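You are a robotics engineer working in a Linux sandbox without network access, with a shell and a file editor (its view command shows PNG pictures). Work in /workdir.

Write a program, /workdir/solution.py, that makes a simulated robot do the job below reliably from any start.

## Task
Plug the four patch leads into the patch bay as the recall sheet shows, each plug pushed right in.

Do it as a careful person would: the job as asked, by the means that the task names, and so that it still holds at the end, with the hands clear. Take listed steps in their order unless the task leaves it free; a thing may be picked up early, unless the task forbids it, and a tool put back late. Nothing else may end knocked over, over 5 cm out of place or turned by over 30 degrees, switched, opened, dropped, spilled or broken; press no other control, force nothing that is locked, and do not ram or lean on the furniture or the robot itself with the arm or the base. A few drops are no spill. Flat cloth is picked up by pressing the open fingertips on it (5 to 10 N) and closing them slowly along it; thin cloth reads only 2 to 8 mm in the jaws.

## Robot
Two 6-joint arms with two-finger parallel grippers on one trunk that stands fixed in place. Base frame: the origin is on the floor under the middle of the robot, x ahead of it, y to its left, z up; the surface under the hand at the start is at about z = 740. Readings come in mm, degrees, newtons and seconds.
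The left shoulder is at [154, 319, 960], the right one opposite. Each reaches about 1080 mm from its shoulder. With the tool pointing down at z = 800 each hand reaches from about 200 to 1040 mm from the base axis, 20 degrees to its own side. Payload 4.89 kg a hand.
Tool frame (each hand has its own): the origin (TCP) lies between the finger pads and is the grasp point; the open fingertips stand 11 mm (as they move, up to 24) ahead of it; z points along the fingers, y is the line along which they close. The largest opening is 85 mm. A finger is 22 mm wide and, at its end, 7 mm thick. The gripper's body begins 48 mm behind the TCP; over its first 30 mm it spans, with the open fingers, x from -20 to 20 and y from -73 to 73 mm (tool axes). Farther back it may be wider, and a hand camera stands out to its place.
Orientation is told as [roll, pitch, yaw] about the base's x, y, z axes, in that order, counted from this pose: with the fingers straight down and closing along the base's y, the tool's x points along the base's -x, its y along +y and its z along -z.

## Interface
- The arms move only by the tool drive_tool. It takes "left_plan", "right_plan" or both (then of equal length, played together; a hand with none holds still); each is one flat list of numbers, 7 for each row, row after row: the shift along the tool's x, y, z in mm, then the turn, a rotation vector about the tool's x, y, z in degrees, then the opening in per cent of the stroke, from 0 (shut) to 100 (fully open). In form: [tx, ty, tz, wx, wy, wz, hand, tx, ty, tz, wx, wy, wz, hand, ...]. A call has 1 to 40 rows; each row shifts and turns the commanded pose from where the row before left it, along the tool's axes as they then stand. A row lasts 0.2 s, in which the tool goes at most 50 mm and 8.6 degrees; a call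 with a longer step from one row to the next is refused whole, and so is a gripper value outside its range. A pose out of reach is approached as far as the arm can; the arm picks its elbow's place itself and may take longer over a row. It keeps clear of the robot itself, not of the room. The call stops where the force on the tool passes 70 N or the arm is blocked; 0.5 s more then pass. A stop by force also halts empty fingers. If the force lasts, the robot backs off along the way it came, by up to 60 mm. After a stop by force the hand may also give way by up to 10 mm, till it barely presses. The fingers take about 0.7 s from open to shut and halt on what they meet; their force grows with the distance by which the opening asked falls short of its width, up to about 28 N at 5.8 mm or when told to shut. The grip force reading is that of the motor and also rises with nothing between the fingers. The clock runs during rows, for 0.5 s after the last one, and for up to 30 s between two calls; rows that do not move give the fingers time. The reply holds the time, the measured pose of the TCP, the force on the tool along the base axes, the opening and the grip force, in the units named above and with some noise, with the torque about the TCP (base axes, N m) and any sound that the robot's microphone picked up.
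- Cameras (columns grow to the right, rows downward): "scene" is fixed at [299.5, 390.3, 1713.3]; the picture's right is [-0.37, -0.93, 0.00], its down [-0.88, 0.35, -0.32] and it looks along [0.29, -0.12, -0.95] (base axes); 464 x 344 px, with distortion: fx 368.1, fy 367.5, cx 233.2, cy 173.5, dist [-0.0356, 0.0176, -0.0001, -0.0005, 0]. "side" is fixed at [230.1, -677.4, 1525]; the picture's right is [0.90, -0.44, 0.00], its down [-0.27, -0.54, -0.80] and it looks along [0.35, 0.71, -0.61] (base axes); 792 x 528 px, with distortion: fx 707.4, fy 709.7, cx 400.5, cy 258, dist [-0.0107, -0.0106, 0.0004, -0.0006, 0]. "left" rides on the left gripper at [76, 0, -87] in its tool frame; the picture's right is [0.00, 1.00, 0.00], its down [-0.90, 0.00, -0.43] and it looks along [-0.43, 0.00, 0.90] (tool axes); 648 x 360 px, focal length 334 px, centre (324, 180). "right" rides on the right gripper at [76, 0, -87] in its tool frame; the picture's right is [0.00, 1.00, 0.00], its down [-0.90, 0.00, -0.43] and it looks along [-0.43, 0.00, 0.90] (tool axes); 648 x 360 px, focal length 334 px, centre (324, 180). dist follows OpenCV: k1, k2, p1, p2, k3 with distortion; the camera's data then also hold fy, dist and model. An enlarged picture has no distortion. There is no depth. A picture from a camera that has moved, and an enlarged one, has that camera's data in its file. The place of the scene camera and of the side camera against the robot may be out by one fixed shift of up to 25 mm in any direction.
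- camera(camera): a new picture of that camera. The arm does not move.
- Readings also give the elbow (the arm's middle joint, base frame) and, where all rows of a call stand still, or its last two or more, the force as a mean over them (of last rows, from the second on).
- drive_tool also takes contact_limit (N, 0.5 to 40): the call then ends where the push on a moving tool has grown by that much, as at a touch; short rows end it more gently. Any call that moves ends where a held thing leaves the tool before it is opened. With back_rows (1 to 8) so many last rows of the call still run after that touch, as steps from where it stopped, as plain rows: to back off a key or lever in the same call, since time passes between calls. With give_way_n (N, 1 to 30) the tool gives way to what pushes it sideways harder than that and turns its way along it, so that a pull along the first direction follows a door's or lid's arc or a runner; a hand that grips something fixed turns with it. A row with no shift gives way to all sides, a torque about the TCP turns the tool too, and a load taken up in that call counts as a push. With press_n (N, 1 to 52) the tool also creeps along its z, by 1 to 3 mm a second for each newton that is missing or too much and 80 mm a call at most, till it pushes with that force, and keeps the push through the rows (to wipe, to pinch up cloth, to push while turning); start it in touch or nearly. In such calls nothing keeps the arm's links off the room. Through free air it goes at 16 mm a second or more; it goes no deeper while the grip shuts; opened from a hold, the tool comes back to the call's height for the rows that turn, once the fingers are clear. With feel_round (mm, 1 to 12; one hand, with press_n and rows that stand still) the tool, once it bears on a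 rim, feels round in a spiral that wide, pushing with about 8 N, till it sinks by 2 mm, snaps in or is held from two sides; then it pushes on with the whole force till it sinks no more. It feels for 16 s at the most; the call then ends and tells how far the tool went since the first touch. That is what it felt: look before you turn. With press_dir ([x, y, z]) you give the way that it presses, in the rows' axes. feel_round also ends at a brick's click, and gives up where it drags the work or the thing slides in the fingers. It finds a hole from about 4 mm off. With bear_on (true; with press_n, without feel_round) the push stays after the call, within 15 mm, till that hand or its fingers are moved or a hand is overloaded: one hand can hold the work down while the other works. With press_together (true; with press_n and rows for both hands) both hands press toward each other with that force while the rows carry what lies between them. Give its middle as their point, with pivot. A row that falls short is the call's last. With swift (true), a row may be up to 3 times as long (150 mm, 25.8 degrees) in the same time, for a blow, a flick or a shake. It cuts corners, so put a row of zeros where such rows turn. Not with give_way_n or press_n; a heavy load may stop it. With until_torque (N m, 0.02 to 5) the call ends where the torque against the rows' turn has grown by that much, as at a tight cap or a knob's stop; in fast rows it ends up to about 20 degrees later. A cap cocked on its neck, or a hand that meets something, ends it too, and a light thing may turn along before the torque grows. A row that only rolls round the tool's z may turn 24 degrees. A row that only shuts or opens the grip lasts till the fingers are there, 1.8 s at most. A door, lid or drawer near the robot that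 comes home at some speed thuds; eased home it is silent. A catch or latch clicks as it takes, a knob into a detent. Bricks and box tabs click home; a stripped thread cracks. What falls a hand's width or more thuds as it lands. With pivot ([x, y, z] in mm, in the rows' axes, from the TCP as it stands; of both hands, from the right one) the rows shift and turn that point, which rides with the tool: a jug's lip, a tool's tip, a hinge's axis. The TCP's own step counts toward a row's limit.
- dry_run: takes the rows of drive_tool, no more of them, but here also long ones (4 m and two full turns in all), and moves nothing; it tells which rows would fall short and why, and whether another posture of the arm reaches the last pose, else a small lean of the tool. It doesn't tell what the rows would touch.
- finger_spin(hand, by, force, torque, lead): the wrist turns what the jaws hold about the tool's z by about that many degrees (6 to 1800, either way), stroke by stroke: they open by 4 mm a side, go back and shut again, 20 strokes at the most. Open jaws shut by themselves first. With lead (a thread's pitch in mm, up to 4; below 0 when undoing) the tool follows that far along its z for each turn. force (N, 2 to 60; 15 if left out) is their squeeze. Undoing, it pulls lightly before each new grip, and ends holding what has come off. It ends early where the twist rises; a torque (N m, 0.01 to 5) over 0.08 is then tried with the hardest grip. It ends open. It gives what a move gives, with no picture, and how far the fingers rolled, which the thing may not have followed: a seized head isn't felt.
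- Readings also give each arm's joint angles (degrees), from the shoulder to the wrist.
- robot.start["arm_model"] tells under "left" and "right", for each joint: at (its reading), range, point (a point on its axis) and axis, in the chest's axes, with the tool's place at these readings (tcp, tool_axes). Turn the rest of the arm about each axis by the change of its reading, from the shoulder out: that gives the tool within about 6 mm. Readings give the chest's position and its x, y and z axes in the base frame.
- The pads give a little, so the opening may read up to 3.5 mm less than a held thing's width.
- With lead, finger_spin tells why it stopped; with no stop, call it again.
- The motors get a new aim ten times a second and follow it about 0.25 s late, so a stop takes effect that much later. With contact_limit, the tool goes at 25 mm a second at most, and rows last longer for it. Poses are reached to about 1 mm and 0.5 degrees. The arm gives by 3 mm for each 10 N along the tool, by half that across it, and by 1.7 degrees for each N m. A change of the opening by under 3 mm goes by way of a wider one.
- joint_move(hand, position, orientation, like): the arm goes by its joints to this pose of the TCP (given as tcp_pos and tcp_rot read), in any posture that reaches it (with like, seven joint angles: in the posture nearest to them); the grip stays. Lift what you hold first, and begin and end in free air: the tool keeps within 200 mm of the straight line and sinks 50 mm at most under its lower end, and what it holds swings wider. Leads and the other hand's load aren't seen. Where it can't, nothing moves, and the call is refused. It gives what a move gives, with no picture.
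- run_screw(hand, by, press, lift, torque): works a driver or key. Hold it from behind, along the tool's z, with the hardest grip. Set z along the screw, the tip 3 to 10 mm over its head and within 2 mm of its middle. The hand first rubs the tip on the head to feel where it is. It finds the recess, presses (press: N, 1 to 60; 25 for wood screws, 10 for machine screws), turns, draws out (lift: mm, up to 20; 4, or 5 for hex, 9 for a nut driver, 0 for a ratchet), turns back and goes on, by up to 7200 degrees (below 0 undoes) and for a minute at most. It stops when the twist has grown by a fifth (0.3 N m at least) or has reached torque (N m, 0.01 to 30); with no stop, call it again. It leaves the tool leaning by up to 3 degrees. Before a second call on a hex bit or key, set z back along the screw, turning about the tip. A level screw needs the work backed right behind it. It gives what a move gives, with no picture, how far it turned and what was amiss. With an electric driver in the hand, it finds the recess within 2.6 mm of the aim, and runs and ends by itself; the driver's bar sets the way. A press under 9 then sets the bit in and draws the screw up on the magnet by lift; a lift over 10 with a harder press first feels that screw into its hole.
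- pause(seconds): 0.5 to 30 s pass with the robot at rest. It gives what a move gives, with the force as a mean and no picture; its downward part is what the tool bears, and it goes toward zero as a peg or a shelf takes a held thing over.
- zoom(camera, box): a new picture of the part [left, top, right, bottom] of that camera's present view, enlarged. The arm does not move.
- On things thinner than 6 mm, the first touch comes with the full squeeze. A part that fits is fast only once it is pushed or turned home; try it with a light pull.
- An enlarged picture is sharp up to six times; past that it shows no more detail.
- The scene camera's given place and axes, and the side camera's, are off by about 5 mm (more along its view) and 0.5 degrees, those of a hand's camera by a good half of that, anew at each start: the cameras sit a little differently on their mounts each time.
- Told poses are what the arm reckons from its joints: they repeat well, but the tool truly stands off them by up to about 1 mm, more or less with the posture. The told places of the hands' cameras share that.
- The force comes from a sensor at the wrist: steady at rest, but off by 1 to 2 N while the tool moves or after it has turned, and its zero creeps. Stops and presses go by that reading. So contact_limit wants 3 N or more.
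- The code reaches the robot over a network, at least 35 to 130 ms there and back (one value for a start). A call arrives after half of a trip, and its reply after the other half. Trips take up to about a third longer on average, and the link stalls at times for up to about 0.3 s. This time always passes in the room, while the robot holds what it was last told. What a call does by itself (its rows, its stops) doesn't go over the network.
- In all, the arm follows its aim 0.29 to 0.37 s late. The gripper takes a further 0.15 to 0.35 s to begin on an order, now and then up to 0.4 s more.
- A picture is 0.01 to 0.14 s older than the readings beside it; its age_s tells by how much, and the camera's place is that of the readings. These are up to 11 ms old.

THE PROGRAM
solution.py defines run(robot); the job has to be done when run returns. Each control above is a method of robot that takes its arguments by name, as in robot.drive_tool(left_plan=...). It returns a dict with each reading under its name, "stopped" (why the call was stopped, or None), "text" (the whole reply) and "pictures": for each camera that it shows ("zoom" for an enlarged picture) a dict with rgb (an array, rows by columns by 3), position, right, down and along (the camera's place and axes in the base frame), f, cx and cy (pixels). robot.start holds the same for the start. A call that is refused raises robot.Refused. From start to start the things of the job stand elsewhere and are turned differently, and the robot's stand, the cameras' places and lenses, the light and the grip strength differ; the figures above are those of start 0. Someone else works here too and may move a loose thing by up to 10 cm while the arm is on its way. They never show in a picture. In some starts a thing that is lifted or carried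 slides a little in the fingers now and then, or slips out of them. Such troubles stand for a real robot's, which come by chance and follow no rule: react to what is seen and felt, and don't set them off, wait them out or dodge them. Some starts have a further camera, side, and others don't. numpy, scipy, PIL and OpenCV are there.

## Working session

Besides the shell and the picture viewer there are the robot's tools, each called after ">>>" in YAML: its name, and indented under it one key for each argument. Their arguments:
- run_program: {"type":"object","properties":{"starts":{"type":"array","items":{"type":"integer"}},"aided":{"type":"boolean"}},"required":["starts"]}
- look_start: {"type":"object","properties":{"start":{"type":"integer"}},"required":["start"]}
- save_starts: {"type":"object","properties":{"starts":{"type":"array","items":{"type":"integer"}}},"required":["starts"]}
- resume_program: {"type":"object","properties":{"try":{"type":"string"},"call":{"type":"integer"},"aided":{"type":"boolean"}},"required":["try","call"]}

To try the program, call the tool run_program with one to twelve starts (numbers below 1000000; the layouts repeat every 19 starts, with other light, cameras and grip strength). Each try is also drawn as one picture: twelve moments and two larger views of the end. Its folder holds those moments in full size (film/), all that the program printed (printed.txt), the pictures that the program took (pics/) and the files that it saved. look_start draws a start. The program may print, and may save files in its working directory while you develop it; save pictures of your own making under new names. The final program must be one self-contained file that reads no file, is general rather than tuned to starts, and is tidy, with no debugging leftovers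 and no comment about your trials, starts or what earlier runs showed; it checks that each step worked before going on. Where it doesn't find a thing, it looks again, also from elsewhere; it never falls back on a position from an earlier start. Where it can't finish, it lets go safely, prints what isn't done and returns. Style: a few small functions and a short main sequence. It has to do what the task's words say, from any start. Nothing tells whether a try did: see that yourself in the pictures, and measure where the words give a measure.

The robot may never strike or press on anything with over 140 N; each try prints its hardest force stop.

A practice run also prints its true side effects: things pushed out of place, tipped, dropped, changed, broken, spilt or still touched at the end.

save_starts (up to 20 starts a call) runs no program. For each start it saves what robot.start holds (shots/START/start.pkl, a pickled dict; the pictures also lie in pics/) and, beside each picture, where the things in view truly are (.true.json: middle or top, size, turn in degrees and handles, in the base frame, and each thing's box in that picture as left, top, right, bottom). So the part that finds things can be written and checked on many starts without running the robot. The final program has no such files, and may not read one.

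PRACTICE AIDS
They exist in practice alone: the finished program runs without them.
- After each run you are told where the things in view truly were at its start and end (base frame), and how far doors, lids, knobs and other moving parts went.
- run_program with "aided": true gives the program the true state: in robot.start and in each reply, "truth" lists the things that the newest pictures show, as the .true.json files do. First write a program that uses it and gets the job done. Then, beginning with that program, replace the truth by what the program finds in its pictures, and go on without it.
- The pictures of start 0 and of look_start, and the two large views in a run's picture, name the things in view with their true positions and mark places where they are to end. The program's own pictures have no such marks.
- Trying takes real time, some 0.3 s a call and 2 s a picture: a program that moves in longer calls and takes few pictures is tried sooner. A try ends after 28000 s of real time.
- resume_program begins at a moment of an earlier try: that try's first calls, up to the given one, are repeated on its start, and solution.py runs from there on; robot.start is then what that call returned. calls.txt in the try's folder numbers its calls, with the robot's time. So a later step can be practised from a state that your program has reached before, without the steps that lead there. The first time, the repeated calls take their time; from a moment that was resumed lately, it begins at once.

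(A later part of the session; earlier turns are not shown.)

```bash
cd /workdir/dev; cat p0_head.py p1_bay.py p2_arm.py
```

```text
"""Plugs four patch leads into the patch bay as the recall sheet shows, with the left hand."""
from collections import Counter
from copy import copy
from itertools import groupby, product, takewhile

import cv2
import numpy as np
from scipy.optimize import least_squares
from scipy.spatial import cKDTree
from scipy.spatial.transform import Rotation

# What the recall sheet says, and the bay's labels (back row, front row; left to right).
SHEET = {"red": ("MIC", "COMP"), "yellow": ("BASS", "CH 3"),
         "blue": ("KEYS", "CH 1"), "green": ("AMP", "ECHO")}
LABELS = ["MIC", "BASS", "KEYS", "DRUM", "AMP", "ECHO", "COMP", "CH 1", "CH 2", "CH 3"]
ORDER = ["KEYS", "CH 1", "AMP", "BASS", "CH 3", "MIC", "COMP", "ECHO"]

# Sizes in mm. The bay's frame lies in the middle of its panel: x to the back, y to the left.
TABLE_Z = 740.0
BAY_HALF = np.array([56.0, 110.0])
BAY_HEIGHT = 50.0
JACKS = np.array([[x, y, 0.0] for x in (22, -22) for y in (74, 37, 0, -37, -74)])
PIN_LENGTH = 29.0
BODY_LENGTH, BODY_RADIUS = 31.0, 7.0
GRIP_BACK, OPENING, APPROACH, HOVER = 6.0, 25.0, 70.0, 41.0
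LOW_Z, LOOPS_Z, HANG_Z = 845.0, 950.0, 1030.0
GENTLE, LIGHT = 9, 5
AZIMUTHS = np.arange(-80, 81, 10.0)
CAMERA = np.array([76.0, 0.0, -87.0])
SHOULDER = np.array([60.0, 420.0, 960.0])
STILL = [0.0] * 6
UP = np.array([0.0, 0.0, 1.0])
TOOL_DOWN = np.diag([-1.0, 1.0, -1.0])


# ---------------------------------------------------------------- geometry

def unit(v):
    return v / np.linalg.norm(v, axis=-1, keepdims=True)


def turn(axis, degrees):
    return Rotation.from_rotvec(np.radians(degrees) * np.asarray(axis, float)).as_matrix()


def tool_axes(rpy):
    return Rotation.from_euler("xyz", rpy, degrees=True).as_matrix() @ TOOL_DOWN


def tool_rpy(axes):
    return Rotation.from_matrix(axes @ TOOL_DOWN).as_euler("xyz", degrees=True)


class Frame:
    """A level frame, given by its origin and its turn about the vertical."""

    def __init__(self, origin, yaw):
        self.origin, self.yaw, self.axes = np.array(origin, float), float(yaw), turn(UP, yaw)

    def to_base(self, points):
        return self.origin + np.asarray(points, float) @ self.axes.T

    def from_base(self, points):
        return (np.asarray(points, float) - self.origin) @ self.axes

    def grid(self, xs, ys):
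        x, y = np.meshgrid(xs, ys, indexing="ij")
        return self.to_base(np.stack([x, y, 0 * x], -1))


class View:
    """A picture with its camera; mount is a correction (shift, turn) in the camera's axes."""

    def __init__(self, picture, mount=np.zeros(6)):
        self.picture, self.rgb = picture, picture["rgb"]
        axes = np.column_stack([picture[k] for k in ("right", "down", "along")])
        self.position = np.asarray(picture["position"], float) + axes @ mount[:3]
        self.axes = axes @ turn(mount[3:], 1.0)
        self.focal = np.array([picture["f"], picture.get("fy", picture["f"])])
        self.centre = np.array([picture["cx"], picture["cy"]]) - 0.5
        self.dist = picture.get("dist", (0.0, 0.0))

    def project(self, points):
        local = (points - self.position) @ self.axes
        flat = local[..., :2] / np.maximum(local[..., 2:], 1.0)
        r2 = np.minimum((flat ** 2).sum(-1, keepdims=True), 2.0)
        return flat * (1 + self.dist[0] * r2 + self.dist[1] * r2 ** 2) * self.focal + self.centre

    def ray(self, pixels):
        flat = (pixels - self.centre) / self.focal
        return unit(flat @ self.axes[:, :2].T + self.axes[:, 2])

    def sample(self, image, points, outside=0.0):
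        """The image's values where a two-dimensional array of points shows."""
        pixels = self.project(points).astype(np.float32)
        return cv2.remap(image, pixels, None, cv2.INTER_LINEAR, borderValue=(outside,) * 3)


# ---------------------------------------------------------------- finding the bay

def bay_pattern(step):
    """The bay from above as two layers: brightness, and blue against red."""
    x, y = np.meshgrid(np.arange(-60, 61, step), np.arange(-114, 115, step), indexing="ij")
    panel = (abs(x) < 54) & (abs(y) < 100)
    strips = (abs(abs(x) - 43.5) < 6.5) & (abs(y) < 94)
    holes = np.hypot(x[..., None] - JACKS[:, 0], y[..., None] - JACKS[:, 1]).min(-1) < 3.6
    layers = [0.3 * panel + 0.6 * strips - 1.0 * holes, 1.0 * (panel & ~strips) + 0.5 * strips]
    return [cv2.GaussianBlur(np.float32(layer), (0, 0), 0.7) for layer in layers]


def spot_bay(view, centre, reach):
    """The best match of the bay within reach of centre, and how good it is (up to 1)."""
    step = 2.0
    pattern, span = bay_pattern(step), np.arange(-reach - 114, reach + 115, step)
    logs = np.log(view.rgb.astype(np.float32) + 8)
    layers = [logs[..., 1], logs[..., 2] - logs[..., 0]]
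    grain = np.float32(np.indices((len(span), len(span))).sum(0) % 2) * 0.06  # blank areas must not match
    best = (None, -1.0)
    for yaw in np.arange(-60, 61, 3):
        frame = Frame([centre[0], centre[1], TABLE_Z + BAY_HEIGHT], yaw)
        grid = frame.grid(span, span)
        score = sum(cv2.matchTemplate(view.sample(a - a.mean(), grid) + grain, b, cv2.TM_CCOEFF_NORMED)
                    for a, b in zip(layers, pattern)) / 2
        i, j = np.unravel_index(score.argmax(), score.shape)
        if score[i, j] > best[1]:
            best = (Frame(frame.to_base([span[i] + 60, span[j] + 114, 0]), yaw), float(score[i, j]))
    return best


def spot_holes(view, bay, reach):
    """Pixels of the free jacks, each sought within reach of where bay puts it."""
    step = 0.25
    span = np.arange(-reach - 6, reach + 6.1, step)
    radius = np.hypot(*np.meshgrid(*[np.arange(-6, 6.1, step)] * 2))
    disc = cv2.GaussianBlur(np.float32(radius > 3.4), (0, 0), 2.5)
    grey = np.log(view.rgb.astype(np.float32).mean(-1) + 20)
    found = {}
    for k, jack in enumerate(JACKS):
        frame = Frame(bay.to_base(jack), bay.yaw)
        patch = view.sample(grey, frame.grid(span, span), 4.0) - 4.0
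        score = cv2.matchTemplate(patch, disc, cv2.TM_CCOEFF_NORMED, mask=np.float32(radius < 6))
        score = np.nan_to_num(score, nan=0, posinf=0, neginf=0)
        i, j = np.unravel_index(score.argmax(), score.shape)
        if score[i, j] > 0.8 and 0 < min(i, j) and max(i, j) < len(score) - 1:
            around = np.maximum(score - score[i, j] + 0.03, 0)
            offset = (np.indices(score.shape) * around).sum((1, 2)) / around.sum() * step - reach
            found[k] = view.project(frame.to_base([*offset, 0]))
    return found


def calibrate(pictures, bay):
    """The bay's pose and the hand camera's mount that explain the jacks in all pictures."""
    seen = []
    for picture in pictures:
        view = View(picture)
        near, score = spot_bay(view, bay.origin, 30)
        if score > 0.45:
            seen.append((picture, spot_holes(view, near, 5)))
    seen = [(p, holes) for p, holes in seen if len(holes) >= 4]
    if len(seen) < 4:
        return None

    def misfit(x):
        jacks = Frame(x[:3], x[3]).to_base(JACKS)
        errors = [(View(p, x[4:]).project(jacks[list(h)]) - list(h.values())).ravel() for p, h in seen]
        return np.concatenate(errors + [x[4:7] / 10, x[7:] / 0.6])

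    fit = least_squares(misfit, [*bay.origin, bay.yaw, 0, 0, 0, 0, 0, 0], loss="soft_l1", f_scale=0.5)
    dbg("calib", np.round(fit.x, 2), [len(h) for _, h in seen], np.median(abs(fit.fun)), np.std(fit.fun))
    return (Frame(fit.x[:3], fit.x[3]), fit.x[4:]) if np.median(abs(fit.fun)) < 1.0 else None


def second_mount(picture, bay):
    """The mount of another camera that puts the jacks where they show."""
    holes = spot_holes(View(picture), bay, 15)
    jacks, pixels = bay.to_base(JACKS[list(holes)]), np.reshape(list(holes.values()), (-1, 2))
    misfit = lambda x: np.concatenate([(View(picture, x).project(jacks) - pixels).ravel(), x[:3] / 3, x[3:] / 0.3])
    dbg("second mount", len(holes))
    return least_squares(misfit, np.zeros(6), loss="soft_l1").x


def refit_bay(views, bay):
    """The pose near bay that puts the free jacks where they show, and how often each of them shows."""
    seen = [(view, holes) for view in views if (holes := spot_holes(view, bay, 6))]
    posed = lambda x: Frame(bay.origin + [x[0], x[1], 0], bay.yaw + x[2])

    def misfit(x):
        jacks = posed(x).to_base(JACKS)
        return np.concatenate([(v.project(jacks[list(h)]) - list(h.values())).ravel() for v, h in seen] + [0.1 * x])

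    fit = least_squares(misfit, np.zeros(3), loss="soft_l1", f_scale=0.7)
    return posed(fit.x), Counter(LABELS[k] for _, holes in seen for k in holes)


# ---------------------------------------------------------------- the arms

class Trouble(Exception):
    """A step didn't work out."""


class Arm:
    """One arm. A pose is a position and [roll, pitch, yaw]; moves start from the measured pose."""

    def __init__(self, robot, side):
        self.robot, self.side, self.heard, self.held = robot, side, "", None
        self.mount, self.white = np.zeros(6), np.zeros(2)
        self.take(robot.start)
        self.opening = self.width

    def take(self, reply):
        self.position = np.array(reply[self.side + "_tcp_pos"], float)
        self.rpy = np.array(reply[self.side + "_tcp_rot"], float)
        self.axes = tool_axes(self.rpy)
        self.force = np.array(reply[self.side + "_force"], float)
        self.width = reply[self.side + "_gripper_width"]
        self.heard += "".join(line for line in reply["text"].splitlines() if line.startswith("heard"))
        self.reply = reply  # dbg

    def drive(self, rows, **options):
        """Runs the rows; tells whether they ran to their end.

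        The force reading drifts as the wrist turns, so a guarded move goes in calls that each turn only a little.
        """
        percent, limit = float(np.clip(self.opening / 0.85, 0, 100)), options.get("contact_limit", np.inf)
        while rows:
            turned = np.cumsum(np.linalg.norm(np.array(rows[:40])[:, 3:], axis=1))
            count = max((turned < 3.5 * limit).sum(), 1)
            plan, rows = [float(x) for row in rows[:count] for x in (*row, percent)], rows[count:]
            reply = self.robot.drive_tool(**{self.side + "_plan": plan}, **options)
            self.take(reply)
            dbg_log(self, options)
            if reply["stopped"] or (rows and np.linalg.norm(self.force) > limit):
                return False
        return True

    def follow(self, poses, rest=1, **options):
        rows, position, axes = [], self.position, self.axes
        for point, rpy in poses:
            turned = tool_axes(rpy)
            spin = Rotation.from_matrix(axes.T @ turned).as_rotvec(degrees=True)
            rows.append([*axes.T @ (point - position), *spin])
            position, axes = point, turned
        return self.drive(rows + [STILL] * rest, **options)

    def move(self, position, rpy=None, step=30.0, **options):
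        goal = (position, self.rpy if rpy is None else rpy)
        return self.follow(between([(self.position, self.rpy), goal], step), **options)

    def grip(self, opening):
        self.opening = opening
        self.drive([STILL] * 2)

    def look(self, box=None):
        reply = self.robot.zoom(camera=self.side, box=box) if box else self.robot.camera(camera=self.side)
        dbg_picture(self, reply)
        view = View(reply["pictures"]["zoom" if box else self.side], self.mount)
        view.masks = colour_masks(view.rgb, self.white)
        view.clear = clear_of_fingers(view, self.position, self.axes, self.width)
        return view


class Watcher(Arm):
    """The right arm. It holds its camera beside the bay, to see how a plug sits in the other hand."""

    def __init__(self, robot):
        super().__init__(robot, "right")
        self.field = None
        self.move([400, -380, 1120], [0, 0, 0])

    def take_post(self, bay):
        self.move(*viewpoint(bay.origin - [70, 0, 0], 560, [0, -54, 85], -12.0), rest=3)
        self.field = self.look()
        picture = self.close_up(bay.origin, 110).picture
        self.mount = second_mount(picture, bay)
        self.white = label_white(View(picture, self.mount), bay)

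    def close_up(self, point, size):
        half = size * self.field.focal[0] / np.linalg.norm(point - self.field.position) * np.array([1.8, 1.0])
        centre = np.clip(self.field.project(point), half, self.field.rgb.shape[1::-1] - half)
        return self.look(np.round([*centre - half, *centre + half]).astype(int).tolist())

    def check(self, hand):
        """Sets hand.held right; gives how far off its pin's tip was."""
        before, view = hand.held, self.close_up(hand.position, 65)
        view.clear = clear_of_fingers(view, hand.position, hand.axes, hand.width) | (view.masks[before.colour] > 0.5)
        seen = held_pose(view, hand.position, hand.axes, before)
        dbg_held(hand, before, seen)
        if seen.quality < 0.35:
            return 0.0
        hand.held = seen if 0 < slant_of(seen) < 70 else before
        return np.linalg.norm(seen.at(45) - before.at(45))


def between(stops, step):
    """Poses, one a row, along straight lines through the stops."""
    poses = []
    for start, end in zip(stops, stops[1:]):
        (p0, r0), (p1, r1) = np.array(start, float), np.array(end, float)
        angle = np.sqrt((r1 - r0) @ (r1 - r0) + 1.8 * abs(np.prod((r1 - r0)[::2])))
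        count = np.ceil(max(np.linalg.norm(p1 - p0) / step, angle / min(8.4, step / 4)))
        poses += [(p0 + (p1 - p0) * t, r0 + (r1 - r0) * t) for t in np.arange(1, count + 1) / max(count, 1)]
    return poses


def viewpoint(target, distance, rpy, below):
    """The tool pose whose camera sees target from that far, so many degrees below its axis."""
    angle = np.radians(25.5 + below)
    sight = np.array([-np.sin(angle), 0, np.cos(angle)])
    return np.asarray(target) - tool_axes(rpy) @ (CAMERA + sight * distance), np.array(rpy, float)


def hand_spheres(opening):
    """The hand as rows of x, y, z and radius in the tool's axes; the fingertips come first."""
    h = opening / 2
    finger = [[x, y, 24, 0] for x in (-11, 11) for y in (h, h + 7.5)]
    finger += [[x, h + 3.75, z, 4] for x in (-7, 0, 7) for z in (19, 11, 3)]
    finger += [[x, h + y, z, 9] for x in (-7, 7) for y, z in ((14, -5), (22, -18))]
    finger += [[x, h + 7 + (6 - h) * t, -20 - 57 * t, 9] for x in (-12, 12) for t in (0, 0.25, 0.5, 0.75)]
    finger += [[0, h + 25.5 + (31.5 - h) * t, -27 - 39 * t, 13] for t in (0, 0.33, 0.67, 1)]
    body = [[0, 12, -95, 39], [0, -12, -95, 39], [0, 0, -125, 45], [-50, 0, -112, 24], [82, 0, -100, 28],
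            [63, 0, -122, 18], [45, 0, -140, 18]] + [[0, 0, z, 50] for z in (-165, -200, -235, -262)]
    return np.array([[x, side * y, z, r] for x, y, z, r in finger for side in (1, -1)] + body, float)


def arm_spheres(positions, axes):
    """The left wrist and forearm for many tool poses, and by how much each is within the arm's reach."""
    wrist = positions - 242 * axes[..., 2] - SHOULDER
    swing = np.arctan2(wrist[:, 1], wrist[:, 0]) + np.arcsin(134 / np.maximum(np.hypot(*wrist.T[:2]), 134))
    out = np.stack([np.cos(swing), np.sin(swing), 0 * swing], -1)
    left = np.cross(UP, out)
    neck = unit(np.cross(axes[..., 2], left))
    knuckle = wrist - 100 * neck
    end = knuckle + 134 * left
    span = np.linalg.norm(end, axis=1, keepdims=True)
    ahead = (span ** 2 + 425 ** 2 - 392 ** 2) / (2 * span)
    elbow = (ahead * end + np.sqrt(np.maximum(425 ** 2 - ahead ** 2, 0)) * np.cross(end, left)) / span
    centres = [knuckle - 12 * left, knuckle + 67 * left, end + 8 * left]
    centres += [end + (elbow - end) * t for t in (0.15, 0.3, 0.5)]
    roll = np.degrees(np.arccos(np.clip(-(neck * axes[..., 0]).sum(-1), -1, 1)))
    spare = np.minimum(np.minimum(806 - span[:, 0], span[:, 0] - 250), 3 * (168 - roll))
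    return np.stack(centres, 1) + SHOULDER, spare
```

```bash
cd /workdir/dev; cat p3_see.py
```

```text
# ---------------------------------------------------------------- finding the leads

# Colours as (log red/green, log green/blue), counted from the white of the bay's labels.
LEAD_TINTS = {"red": (0.98, 0.02), "yellow": (0.25, 0.93), "blue": (-0.33, -0.57), "green": (-0.61, 0.43)}
OTHER_TINTS = [(0.0, 0.0), (-0.04, -0.13), (0.27, 0.28), (0.42, 0.40), (0.50, 0.20)]


def tint(rgb):
    logs = np.log(np.asarray(rgb, np.float32) + 8)
    return logs[..., :2] - logs[..., 1:]


def label_white(view, bay):
    strips = bay.grid([-49, -38.5, 38.5, 49], np.arange(-90, 90, 2.0))
    return np.median(tint(view.sample(view.rgb, strips)).reshape(-1, 2), axis=0)


def colour_masks(rgb, white):
    """For each lead, how surely each pixel has its colour (0 to 1)."""
    tints = tint(cv2.GaussianBlur(rgb.astype(np.float32), (0, 0), 0.7)) - np.float32(white)
    far = [np.linalg.norm(tints - np.float32(t), axis=-1) for t in [*LEAD_TINTS.values(), *OTHER_TINTS]]
    return {colour: np.clip(0.5 + (np.min(far[:k] + far[k + 1:], axis=0) - far[k]) / 0.3, 0, 1)
            for k, colour in enumerate(LEAD_TINTS)}


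def clear_of_fingers(view, position, axes, opening):
    """The pixels that the hand's own fingers don't hide."""
    clear = np.ones(view.rgb.shape[:2], np.uint8)
    for *centre, radius in hand_spheres(opening):
        point = position + axes @ centre
        depth = (point - view.position) @ view.axes[:, 2]
        if centre[2] > -70 and depth > 20:
            pixel = view.project(point).astype(int).tolist()
            cv2.circle(clear, pixel, int((radius + 1) * view.focal[0] / depth), 0, -1)
    return clear


def find_wall(view, bay):
    """How far to the left the table reaches: the first edge that runs along its whole depth; None without one."""
    ys = np.arange(260, 640, 2.0)
    table = Frame([*bay.origin[:2], TABLE_Z], 0).grid(np.arange(-270, 60, 4.0), ys)
    logs = np.log(view.sample(view.rgb, table).astype(float) + 8)
    edges = np.flatnonzero(np.percentile(np.linalg.norm(logs[:, 3:] - logs[:, :-3], axis=-1), 20, axis=0) > 0.25)
    return bay.origin[1] + ys[edges[0]] if len(edges) else None


class Plug:
    """The middle of a plug's body and the way its pin points."""

    def __init__(self, colour, centre, way, quality=1.0):
        self.colour, self.quality = colour, quality
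        self.centre, self.way = np.array(centre, float), unit(np.array(way, float))

    def at(self, along):
        return self.centre + np.multiply.outer(along, self.way)

    def __repr__(self):  # dbg
        return f"<{self.colour} {np.round(self.centre, 1)} {np.round(self.way * 100)} q{self.quality:.2f}>"  # dbg


def outline_distance(eye, rays, plug, first, last, radius):
    """By how many mm each ray passes a stretch of the plug's axis of that radius; below 0 it hits."""
    offset = eye - plug.centre
    start, slope = offset @ plug.way, rays @ plug.way
    side, drift = offset - start * plug.way, rays - slope[:, None] * plug.way
    lean = np.maximum(np.linalg.norm(drift, axis=-1), 1e-6)
    nearest = -(drift @ side) / lean ** 2
    passing = np.linalg.norm(side + nearest[:, None] * drift, axis=-1)
    along = abs(start + nearest * slope - (first + last) / 2) - (last - first) / 2
    beyond = along * lean - np.sqrt(np.maximum(radius ** 2 - passing ** 2, 0)) * abs(slope)
    return np.maximum(passing - radius, beyond)


class Patch:
    """The pixels of one view around a plug, to hold the plug's outline against."""

    def __init__(self, view, plug, size=32.0):
        scale = view.focal[0] / max((plug.centre - view.position) @ view.axes[:, 2], 50.0)
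        span = np.arange(-size * scale, size * scale, max(1, round(scale * 0.6)))
        disc = np.stack(np.meshgrid(span, span), -1).reshape(-1, 2)
        pixels = np.round(disc[np.linalg.norm(disc, axis=1) < size * scale] + view.project(plug.centre))
        pixels = pixels[((pixels >= 0) & (pixels < view.rgb.shape[1::-1])).all(1)].astype(int)
        others = np.max([mask for colour, mask in view.masks.items() if colour != plug.colour], 0) > 0.6
        pixels = pixels[(view.clear > cv2.dilate(np.uint8(others), None))[pixels[:, 1], pixels[:, 0]]]
        self.eye, self.rays = view.position, view.ray(pixels)
        self.seen = view.masks[plug.colour][pixels[:, 1], pixels[:, 0]]
        self.blur = max(0.6 / scale, 0.3)

    def distances(self, plug):
        return (outline_distance(self.eye, self.rays, plug, -BODY_LENGTH / 2, BODY_LENGTH / 2, BODY_RADIUS),
                outline_distance(self.eye, self.rays, plug, -BODY_LENGTH / 2 - 13, 0.0, 3.5))

    def misfit(self, plug):
        distance = np.minimum(*self.distances(plug))
        return (0.5 - 0.5 * np.tanh(distance / (2 * self.blur)) - self.seen) * self.blur

    def quality(self, plug):
        """How well the colour fills the body and shuns its flanks and pin; None if out of view."""
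        body, tail = self.distances(plug)
        pin = outline_distance(self.eye, self.rays, plug, 0.0, BODY_LENGTH / 2 + 14, 3.0)
        inside, around = body < -1.2, (body > 1.5) & (body < 4.5) & (tail > 1.5)
        if inside.sum() < 12 or around.sum() < 12:
            return None
        share = lambda part, otherwise: self.seen[part].mean() if part.any() else otherwise
        return (self.seen[inside].mean() - self.seen[around].mean()
                - 0.3 * share((pin < 0) & (body > 1.5), 0) - 0.3 * (1 - share((tail < -1.5) & (body > 1.5), 1)))


def blanked(views, plugs):
    """The views without the pixels that those plugs cover."""
    views = [copy(view) for view in views]
    for view, plug in product(views, plugs):
        view.clear, scale = view.clear.copy(), view.focal[0] / np.linalg.norm(plug.centre - view.position)
        for ends, width in (([-9.5, 9.5], 14.5), ([-30, 0], 8.0)):
            cv2.line(view.clear, *view.project(plug.at(ends)).round().astype(int).tolist(), 0, round(width * scale))
    return views


def plug_quality(patches, plug):
    scores = sorted(q for q in (patch.quality(plug) for patch in patches) if q is not None)
    if len(scores) < min(2, len(patches)):
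        return 0.0
    return float(np.mean(scores[len(scores) > 2:])) - max(plug.way[2] - 0.4, 0)


def fit_plug(views, guess):
    """The pose near guess whose outline fits the colour in all the views."""
    patches = [Patch(view, guess) for view in views]
    across = np.linalg.svd(guess.way[None])[2][1:]
    posed = lambda x: Plug(guess.colour, guess.centre + x[:3], guess.way + x[3:] @ across / 15)

    def misfit(x):
        plug = posed(x)
        heights = plug.at([-15, 15, 43])[:, 2] - TABLE_Z - [5.5, 5.5, 3.2]
        propped = [4 * np.tanh(heights[2] / 3) * (guess.way[2] < -0.12)]
        return np.concatenate([patch.misfit(plug) for patch in patches] + [2 * np.minimum(heights, 0), propped, 0.02 * x])

    plug = posed(least_squares(misfit, np.zeros(5), x_scale=5.0, max_nfev=20, ftol=1e-3).x)
    plug.quality = plug_quality(patches, plug)
    return plug


def plug_near(views, colour, point):
    """The plug that best explains a thick spot of colour, trying every way that it may point."""
    patches = [Patch(view, Plug(colour, point, UP), 24.0) for view in views]
    ways = [turn(UP, a) @ turn([0, 1, 0], b)[:, 0] for b in (0, 30, 60, -30) for a in range(0, 360, 20)]
    way = max(ways, key=lambda w: plug_quality(patches, Plug(colour, point, w)))
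    plug = fit_plug(views, Plug(colour, point, way))
    return max((fit_plug(views, Plug(colour, plug.centre, sign * plug.way)) for sign in (1, -1)),
               key=lambda p: p.quality)


def find_clouds(views, centre):
    """For each colour: the points that show it in all views, and points rated by their likeness to a plug."""
    spans = np.arange(-360, 160, 4.0), np.arange(-260, 480, 4.0), np.arange(3, 200, 4.0)
    grid = np.stack(np.meshgrid(*spans, indexing="ij"), -1).reshape(len(spans[0]), -1, 3)
    grid = np.float32(grid + [*centre[:2], TABLE_Z])
    pixels = [view.project(grid).astype(np.float32) for view in views]
    clear = np.array([cv2.remap(v.clear, p, None, cv2.INTER_NEAREST) for v, p in zip(views, pixels)], bool)
    clouds, spots = {}, {}
    for colour in SHEET:
        masks = [cv2.dilate(np.uint8(view.masks[colour] > 0.5), None) for view in views]
        inside = clear * np.array([cv2.remap(cv2.distanceTransform(mask, cv2.DIST_L2, 3), p, None, cv2.INTER_LINEAR)
                                   for mask, p in zip(masks, pixels)])
        shown = (inside > 0.5).sum(0)
        clouds[colour], points = grid[shown >= np.maximum(clear.sum(0), 3)], grid[shown >= 3]
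        scales = np.array([(points - view.position) @ view.axes[:, 2] / view.focal[0] for view in views])
        radii = np.sort(BODY_RADIUS - abs((inside[:, shown >= 3] - 1) * scales - BODY_RADIUS), 0)
        x, y, _ = (points - centre).T
        on_kit, on_sheet = y < -165, (x > 75) & (y < 200)
        spots[colour] = points, 0.1 * radii[0] + 0.9 * radii[1:].mean(0) - 2.0 * on_kit - 9.0 * on_sheet
    return clouds, spots


def touching_pair(views, plug, points, rating):
    """Two plugs whose outlines merge, the first about where plug is."""
    apart = cKDTree(plug.at(np.arange(-25, 20, 3.0))).query(points)[0]
    pair = [plug, Plug(plug.colour, points[np.argmax(rating * (apart > 9) * (apart < 25))], UP)]
    for k in (1, 0, 1):
        pair[k] = plug_near(blanked(views, [pair[1 - k]]), plug.colour, pair[k].centre)
    dbg("pair", pair)
    return pair if np.linalg.norm(pair[0].centre - pair[1].centre) > 12 else []


def find_plugs(views, colour, spots, known, doubted):
    """The plugs of one lead apart from the known ones; a closer look showed none at the doubted places."""
    def judged(plugs):
        for plug in plugs:
            plug.quality -= 0.12 * sum(np.linalg.norm(plug.centre - place) < 12 for place in doubted)
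        return plugs

    def best(plugs):
        chosen = []
        for plug in sorted(plugs, key=lambda p: -p.quality):
            if plug.quality > 0.7 and all(np.linalg.norm(plug.centre - p.centre) > 10 for p in known + chosen):
                chosen.append(plug)
        return chosen[:2 - len(known)]

    (points, rating), views, tried, done = spots, blanked(views, known), [], [np.zeros(3)]
    for _ in range(8):
        if len(known) + sum(plug.quality > 0.88 for plug in best(tried)) == 2:
            return best(tried)
        taken = [point for plug in known + best(tried) for point in plug.at(np.arange(-25, 20, 3.0))]
        left = np.where(cKDTree(done + taken).query(points)[0] > 14, rating, 0)
        if left.max(initial=0) > 3:
            done.append(points[left.argmax()])
            tried += judged([plug_near(views, colour, done[-1])])
    pair = judged(touching_pair(views, max(tried, key=lambda p: p.quality), *spots)) if tried and not known else []
    return max(best(tried), best(pair), key=lambda plugs: sum(plug.quality for plug in plugs))


def trace_cable(views, plug, steps):
    """Points along the cable, 6 mm apart, from the plug's end on."""
    images = [cv2.GaussianBlur(np.where(v.clear, v.masks[plug.colour], 0.4), (0, 0), 1.0) for v in views]
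    bends = 0.2 * np.array(list(product((-1, 0, 1), repeat=3)))
    paths, scores = plug.at([-22.0, -28.0])[None], np.zeros(1)
    for _ in range(steps):
        ahead = paths[:, -1:] + 6 * unit(unit(paths[:, -1:] - paths[:, -2:-1]) + bends)
        gains = sum(view.sample(image, ahead) for view, image in zip(views, images)) - 9 * (ahead[..., 2] < TABLE_Z)
        total, ahead = (scores[:, None] + gains - (bends ** 2).sum(1)).ravel(), ahead.reshape(-1, 3)
        order = np.argsort(-total)
        best = order[np.sort(np.unique(np.round(ahead[order] / 1.5), axis=0, return_index=True)[1])[:150]]
        paths, scores = np.concatenate([paths[best // len(bends)], ahead[best, None]], 1), total[best]
    return paths[0]


def standing_height(views, home):
    """How far a plug in its jack stands above home; None where it doesn't show."""
    raised = lambda height: Plug(home.colour, home.at(-height), home.way)
    patches = [Patch(view, raised(8)) for view in views]
    height = min(np.arange(-4, 26, 0.5), key=lambda h: sum((p.misfit(raised(h)) ** 2).sum() for p in patches))
    dbg("standing", home.colour, height, round(plug_quality(patches, raised(height)), 2))
    return height if plug_quality(patches, raised(height)) > 0.6 else None


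def held_pose(view, position, axes, held):
    """The held plug's pose in the tool's axes, from a view of its side. It may have slid or swung between the pads."""
    posed = lambda x: Plug(held.colour, held.centre + [x[0], 0, x[1]], turn([0, 1, 0], 3 * x[2]) @ held.way)
    placed = lambda plug: Plug(plug.colour, position + axes @ plug.centre, axes @ plug.way)
    patch = Patch(view, placed(held), 30.0)
    misfit = lambda x: np.append(patch.misfit(placed(posed(x))), 0.2 * np.array(x))
    guesses = sorted(product(range(-15, 16, 5), repeat=3), key=lambda x: (misfit(x) ** 2).sum())
    fits = [least_squares(misfit, guess, x_scale=3.0, max_nfev=20) for guess in guesses[:3] + [(0, 0, 0)]]
    plug = posed(min(fits, key=lambda fit: fit.cost).x)
    plug.quality = patch.quality(placed(plug)) or 0.0
    return plug
```

```bash
cd /workdir/dev; cat p4_plan.py
```

```text
# ---------------------------------------------------------------- planning

def triad(first, second):
    third = unit(np.cross(first, second))
    return np.column_stack([first, np.cross(third, first), third])


def tool_for(held, plug, back):
    """The tool's position and axes that bring the held plug to the pose of plug, from the side back."""
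    axes = triad(plug.way, back) @ triad(held.way, -UP).T
    return plug.centre - axes @ held.centre, axes


def hold(colour, slant, depth):
    """A plug in the tool's axes: its pin slants ahead on the camera's side, depth within the fingertips."""
    sin, cos = np.sin(np.radians(slant)), np.cos(np.radians(slant))
    inset = min(11.0, depth / max(2 * abs(sin), 1e-6))
    middle = np.array([(inset - 11) * np.sign(sin * cos), 0, 24 - (depth - inset * abs(sin)) / abs(cos)])
    return Plug(colour, middle + GRIP_BACK * np.array([cos, 0, sin]), [cos, 0, sin])


def slant_of(held):
    return np.degrees(np.arctan2(held.way[2], held.way[0]))


class Room:
    """What is known of the table: the bay, the wall, the leads, and which jacks hold their plugs."""

    def __init__(self, bay):
        self.bay, self.home = bay, bay.origin.copy()
        self.wall, self.kit = bay.origin[1] + 400, bay.origin[1] - 180
        self.views, self.loose, self.clouds = [], [], {}
        self.filled, self.seated, self.doubted = set(), set(), []
        self.tried = {colour: [] for colour in SHEET}
        self.laid, self.missed, self.pushed, self.fished = Counter(), Counter(), Counter(), Counter()

    def plug_in(self, jack, height=0.0):
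        colour = next(colour for colour, jacks in SHEET.items() if jack in jacks)
        return Plug(colour, self.bay.to_base(JACKS[LABELS.index(jack)] + UP * (BODY_LENGTH / 2 + height)), -UP)

    def without(self, jack):
        room = copy(self)
        room.filled = self.filled - {jack}
        return room

    def tied(self, colour):
        """The jacks that hold a plug of that lead."""
        return [jack for jack in SHEET[colour] if jack in self.filled]

    def strays(self):
        """The first jacks of the leads that lie on the panel unplugged, where they would get under other plugs."""
        on_panel = lambda points: (abs(self.bay.from_base(points)) < [40, 90, 8]).all(1).sum() > 25
        return [SHEET[plug.colour][0] for plug in self.loose
                if not self.tied(plug.colour) and on_panel(self.clouds[plug.colour])]

    def lane(self, colour):
        """How far ahead of its jack a plug starts its straight way in."""
        return 100.0 if self.tied(colour) else 200.0

    def clearance(self, positions, axes, opening, held=None):
        """For each tool pose, the room that hand and arm have to everything but the loose leads."""
        hand = hand_spheres(opening)
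        if held:
            hand = np.vstack([hand, np.column_stack([held.at([-10, 10, 25, 40]), [8, 8, 4, 4]])])
        arm, spare = arm_spheres(positions, axes)
        centres = np.concatenate([positions[:, None] + hand[:, :3] @ axes.transpose(0, 2, 1), arm], 1)
        radii = np.concatenate([hand[:, 3], np.full(arm.shape[1], 54.0)])
        x, y, z = np.moveaxis(centres - [0, 0, TABLE_Z], -1, 0)
        floor = z - 26 * (np.arange(len(radii)) >= len(hand))  # the wrist's housings stand out below
        local = self.bay.from_base(centres)
        outside = np.concatenate([abs(local[..., :2]) - BAY_HALF - 2, local[..., 2:] - 0.5], -1)
        gaps = [np.linalg.norm(np.maximum(outside, 0), axis=-1) + np.minimum(outside.max(-1), 0),
                np.where(floor > radii, floor + 20, floor), self.wall - 8 - y, np.maximum(y - self.kit, z - 70),
                0.86 * (self.home[0] + 85 + 0.6 * z - x)]
        for jack in self.filled:
            offset = centres - self.plug_in(jack).centre
            offset[..., 2] = np.maximum(offset[..., 2] - 22, 0)
            gaps.append(np.linalg.norm(offset, axis=-1) - BODY_RADIUS)
        self.why = (np.array(gaps) - radii, spare)  # dbg
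        return np.minimum((np.min(gaps, 0) - radii).min(1), spare)

    def crowding(self, positions, axes, opening, plug, colours):
        """For each tool pose, how deep the hand reaches into those leads, apart from plug itself."""
        points = [np.zeros((1, 3))] + [self.plug_in(jack).at(np.arange(-65, -30, 5.0)) for jack in self.filled]
        for colour in colours:
            plugs = [other.at(np.arange(-15, 46, 5.0)) for other in self.loose if other.colour == colour]
            lead = np.concatenate([self.clouds[colour], *plugs])
            apart = cKDTree(plug.at(np.arange(-60, 46, 3.0))).query(lead)[0] > 14 * (colour == plug.colour)
            points.append(lead[apart])
        between_jaws = [[x, y, 22, 2] for x in (-7, 0, 7) for y in (-9, 9)]
        hand = np.vstack([between_jaws, hand_spheres(opening)])
        centres = positions[:, None] + hand[:, :3] @ axes.transpose(0, 2, 1)
        gaps = cKDTree(np.concatenate(points)).query(centres, distance_upper_bound=60)[0] - hand[:, 3]
        bodies = [other.at([-12, -6, 0, 6, 12]) for other in self.loose
                  if other.colour in colours and np.linalg.norm(other.centre - plug.centre) > 10]
        on_plug = BODY_RADIUS + hand[:, 3] - cKDTree(np.concatenate([points[0], *bodies])).query(centres)[0]
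        return (np.clip(3 - gaps, 0, 8) @ np.where(np.arange(len(hand)) < len(between_jaws), 0.4, 0.025)
                + np.clip(1.5 * on_plug.max(1), 0, 8))

    def repeats(self, positions, axes, colour):
        """For each tool pose, how often one like it has been tried with that lead."""
        return sum((np.linalg.norm(positions - p, axis=1) < 30) & ((axes * a).sum((1, 2)) > 2.8)
                   for p, a in self.tried[colour])


class Grasp:
    """One way to take a plug, or a piece of its cable. A skew grasp turns it straight as the fingers shut."""

    def __init__(self, part, slant, skew, roll, depth):
        level = UP if abs(part.way[2]) < 0.95 else np.array([-1.0, 0, 0])
        self.back = turn(part.way, roll) @ triad(part.way, level)[:, 1]
        way = turn(self.back, skew) @ part.way
        self.held = hold(part.colour, slant, depth)
        straight = Plug(part.colour, part.at(-GRIP_BACK) + GRIP_BACK * way, way)
        self.position, self.axes = tool_for(self.held, straight, self.back)
        self.plug, self.style, self.direct, self.on_cable = part, (slant, skew, roll, depth), False, False
        self.opening = OPENING + 0.45 * abs(skew) + 6 * (depth > 12)
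        self.cost = (0.03 * abs(min(abs(slant), abs(180 - slant)) - 48) + 0.005 * abs(roll) + 0.3 * (8.5 - depth)
                     + (0.03 + 0.1 * abs(part.way[2])) * abs(skew))


def best_insertion(room, held, jack):
    """The side from which the held plug best goes into the jack, and what that costs."""
    if not 28 < slant_of(held) < 70:  # any flatter, the wrist would sag onto the table
        return None, np.inf
    backs = np.array([-turn(UP, room.bay.yaw + azimuth)[:, 0] for azimuth in AZIMUTHS])
    positions, axes = map(np.array, zip(*[tool_for(held, room.plug_in(jack), back) for back in backs]))
    others = [colour for colour in SHEET if colour != held.colour]
    gap, cost = np.inf, 0.012 * abs(AZIMUTHS) + room.repeats(positions + UP * HOVER, axes, held.colour)
    for up, out in [(0, 0), (20, 0), (25, 25), (60, 60)] + [(HOVER, d) for d in (0, 25, 50, room.lane(held.colour))]:
        shifted = positions + UP * up + backs * out
        gap = np.minimum(gap, room.clearance(shifted, axes, OPENING, held if up == HOVER else None))
        cost = cost + 0.2 * room.crowding(shifted, axes, OPENING, held, others)
    cost = np.where(gap > 0, cost + 0.1 * np.maximum(5 - gap, 0), np.inf)
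    return backs[cost.argmin()], cost.min()


def free_grasps(room, part, skews, depths):
    """The grasps that hand and arm have room for, with what stands in their way added to their cost."""
    rolls = (0, 8, -8) + (25, -25, 45, -45, 70, -70, 100, -100, 140, -140, 180) * (int(part.centre[2]) > TABLE_Z + 12)
    grasps = [Grasp(part, *style) for style in product((-30, 0, 22, 35, 45, 55, 155, 180, 210), skews, rolls, depths)]
    grasps = [g for g in grasps if g.axes[2, 2] < -0.5 and abs(tool_rpy(g.axes)[2]) < 172]
    for opening, group in groupby(sorted(grasps, key=lambda g: g.opening), key=lambda g: g.opening):
        group = list(group)
        positions, axes, backs = (np.array([getattr(g, k) for g in group]) for k in ("position", "axes", "back"))
        gaps = np.min([room.clearance(positions + backs * d, axes, opening) for d in (0, 30, APPROACH)], 0)
        costs = 2 * room.repeats(positions, axes, part.colour) + 0.1 * np.maximum(5 - gaps, 0)
        for distance, share in ((0, 1.0), (20, 0.3), (50, 0.3)):
            costs += share * room.crowding(positions + backs * distance, axes, opening, part, SHEET)
        unskewed = map(np.array, zip(*[tool_for(g.held, part, g.back) for g in group]))
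        costs += 2 * room.crowding(*unskewed, 2 * BODY_RADIUS, part, [part.colour]) ** 2
        for grasp, gap, cost in zip(group, gaps, costs):
            if gap > 0:
                grasp.cost += cost
                yield grasp


def cable_grasps(room, plug):
    """Grasps on the cable, by which to draw out a plug that the fingers can't get at."""
    path = trace_cable(room.views, plug, 26)
    for k in range(3, 13 if room.tied(plug.colour) else 26, 3):
        piece = Plug(plug.colour, np.maximum(path[k], UP * (TABLE_Z + 3)), path[k - 2] - path[k + 2])
        for grasp in free_grasps(room, piece, (0,), (14.0, 7.0, 2.5)):
            grasp.held = Plug(plug.colour, (plug.centre - grasp.position) @ grasp.axes, plug.way @ grasp.axes)
            grasp.plug, grasp.on_cable, grasp.cost = plug, True, grasp.cost + 8 + 0.1 * k + 4 * room.fished[plug.colour]
            yield grasp


def bend(room, grasp):
    """1 where the loose lead curls to the left of the plug's pin, seen from the hand; -1 to the right; else 0."""
    others = [plug.centre - grasp.plug.centre for plug in room.loose if plug.colour == grasp.plug.colour]
    return np.sign(np.cross(grasp.plug.way, sum(others)) @ grasp.back) if len(others) == 2 else 0


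def kinks(room, grasp):
    """Whether the lead would curl away from its second jack, if this plug went into the first."""
    first, second = (JACKS[LABELS.index(jack)] for jack in SHEET[grasp.plug.colour])
    return (second - first)[1] * bend(room, grasp) > 0


def best_grasp(room, plug, jack, side=None):
    """The cheapest grasp, or None; one that doesn't lead into the jack costs a stop on the table.

    Where the lead runs off to a given side, that should be beside the hand.
    """
    inserting = {s: best_insertion(room, hold(plug.colour, s, 6.3), jack)[1] for s in (35, 45, 55)}
    grasps = list(free_grasps(room, plug, (0, 15, -15, 30, -30), (11.0, 8.5, 6.3, 4.0)))
    for grasp in grasps:
        onward = inserting.get(grasp.style[0], np.inf) if grasp.style[3] > 5 else np.inf
        may_swing_flat = (grasp.style[0] < 40) * (0.7 + 2 * room.laid[plug.colour])
        direct = 0.5 * min(onward, 5) + 9 * kinks(room, grasp) + may_swing_flat if onward < np.inf else np.inf
        with_stop = 5 + 2 * kinks(room, grasp) + 3 * (len(room.tied(plug.colour)) + room.laid[plug.colour])
        grasp.direct, grasp.cost = direct < with_stop, grasp.cost + min(direct, with_stop)
        grasp.cost += 0 if side is None else 4 * abs(side @ grasp.back - 0.3)
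    if side is None and all(grasp.cost > 8 for grasp in grasps):
        grasps += cable_grasps(room, plug)
    return min(grasps, key=lambda grasp: grasp.cost, default=None)


def pulling_grasp(room, jack):
    """A grasp to pull out a plug that won't go home and to lay it down, or None."""
    grasps = free_grasps(room.without(jack), room.plug_in(jack, 4), (0,), (8.5, 6.3))
    return min(grasps, key=lambda grasp: grasp.cost, default=None)


def dangles(held):
    """Whether the lead is held so far from its plug that both its ends hang down."""
    return np.linalg.norm(held.centre) > 90


def free_spot(room, held, curl):
    """Where to put the held plug down: propped before the bay if its lead is tied, else flat, curling toward the bay."""
    if room.tied(held.colour):
        spots = [Plug(held.colour, room.bay.to_base([x, y, z - BAY_HEIGHT]), room.bay.axes @ [-4, 0, dip])
                 for x, z, dip in ((-115, 28, -3), (-135, 9, 0)) for y in range(-40, 41, 20)]
    else:
        spots = [Plug(held.colour, [*room.home[:2] + [x, 25 - curl * y], TABLE_Z + BODY_RADIUS], [0, -curl, 0])
                 for x, y in product((-165,) if dangles(held) else (-205, -185), (75, 100, 125))]
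    others = [room.clouds[colour] for colour in SHEET if colour != held.colour]
    others.append(room.bay.grid(np.arange(-56, 57, 8), np.arange(-110, 111, 10)).reshape(-1, 3))
    others = cKDTree(np.concatenate(others)[:, :2])

    def cost(spot):
        poses = tool_for(held, spot, UP), tool_for(hold(held.colour, 45, 6.3), spot, UP)
        positions, axes = map(np.array, zip(*poses))
        cramped = max(-room.clearance(positions + UP * 3, axes, 40).min(), 0)
        free = others.query(spot.at([0, 30] if room.tied(held.colour) else [-240, -120, 0, 30])[:, :2])[0]
        return cramped + 0.05 * np.maximum(100 - free, 0).sum() + np.linalg.norm(spot.centre - room.home) / 150

    return min(spots, key=cost)


def settled(room, plug):
    """A plug that lies almost flat on the table does lie flat; on a tied lead it may well be raised a little."""
    if abs(plug.at([-15, 15])[:, 2] - TABLE_Z - BODY_RADIUS).max() < (2.5 if room.tied(plug.colour) else 4.5):
        return Plug(plug.colour, [*plug.centre[:2], TABLE_Z + BODY_RADIUS], plug.way * [1, 1, 0], plug.quality)
    return plug


def lead_jobs(room, colour, jack):
    """The ways to go on with a lead, each a cost, a jack and a grasp.

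    Where its second plug can't be taken well, one way is to pull the first and put it in anew.
    """
    grasps = [best_grasp(room, settled(room, plug), jack) for plug in room.loose if plug.colour == colour]
    jobs = [(grasp.cost + 16 * (1 - grasp.plug.quality), jack, grasp) for grasp in grasps if grasp]
    for first in room.tied(colour) if all(job[0] > 16 for job in jobs) and room.missed[colour] != 1 else []:
        plug = room.plug_in(first)
        cable = room.clouds[colour] - plug.centre
        side = cable[np.linalg.norm(cable, axis=1) < 70].sum(0) * [1, 1, 0]
        grasp = best_grasp(room.without(first), plug, first, side / max(np.linalg.norm(side), 1))
        jobs += [(grasp.cost + 10, first, grasp)] if grasp else []
    for c, j, g in jobs: dbg("  option", g.plug, j, g.style, g.direct, g.on_cable, round(c, 2))
    return jobs


def next_job(room):
    """The jack to fill next and the grasp for it. A front jack waits for all before it, as its plug bars the way."""
    best, queue = (np.inf, None, None), [jack for jack in dict.fromkeys(room.strays() + ORDER) if jack not in room.filled]
    for rank, jack in enumerate(queue):
        if 14 * rank < best[0] and (rank == 0 or jack in LABELS[:5]):
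            for cost, *job in lead_jobs(room, room.plug_in(jack).colour, jack):
                best = min(best, (14 * rank + cost, *job), key=lambda entry: entry[0])
    return best[1:]
```

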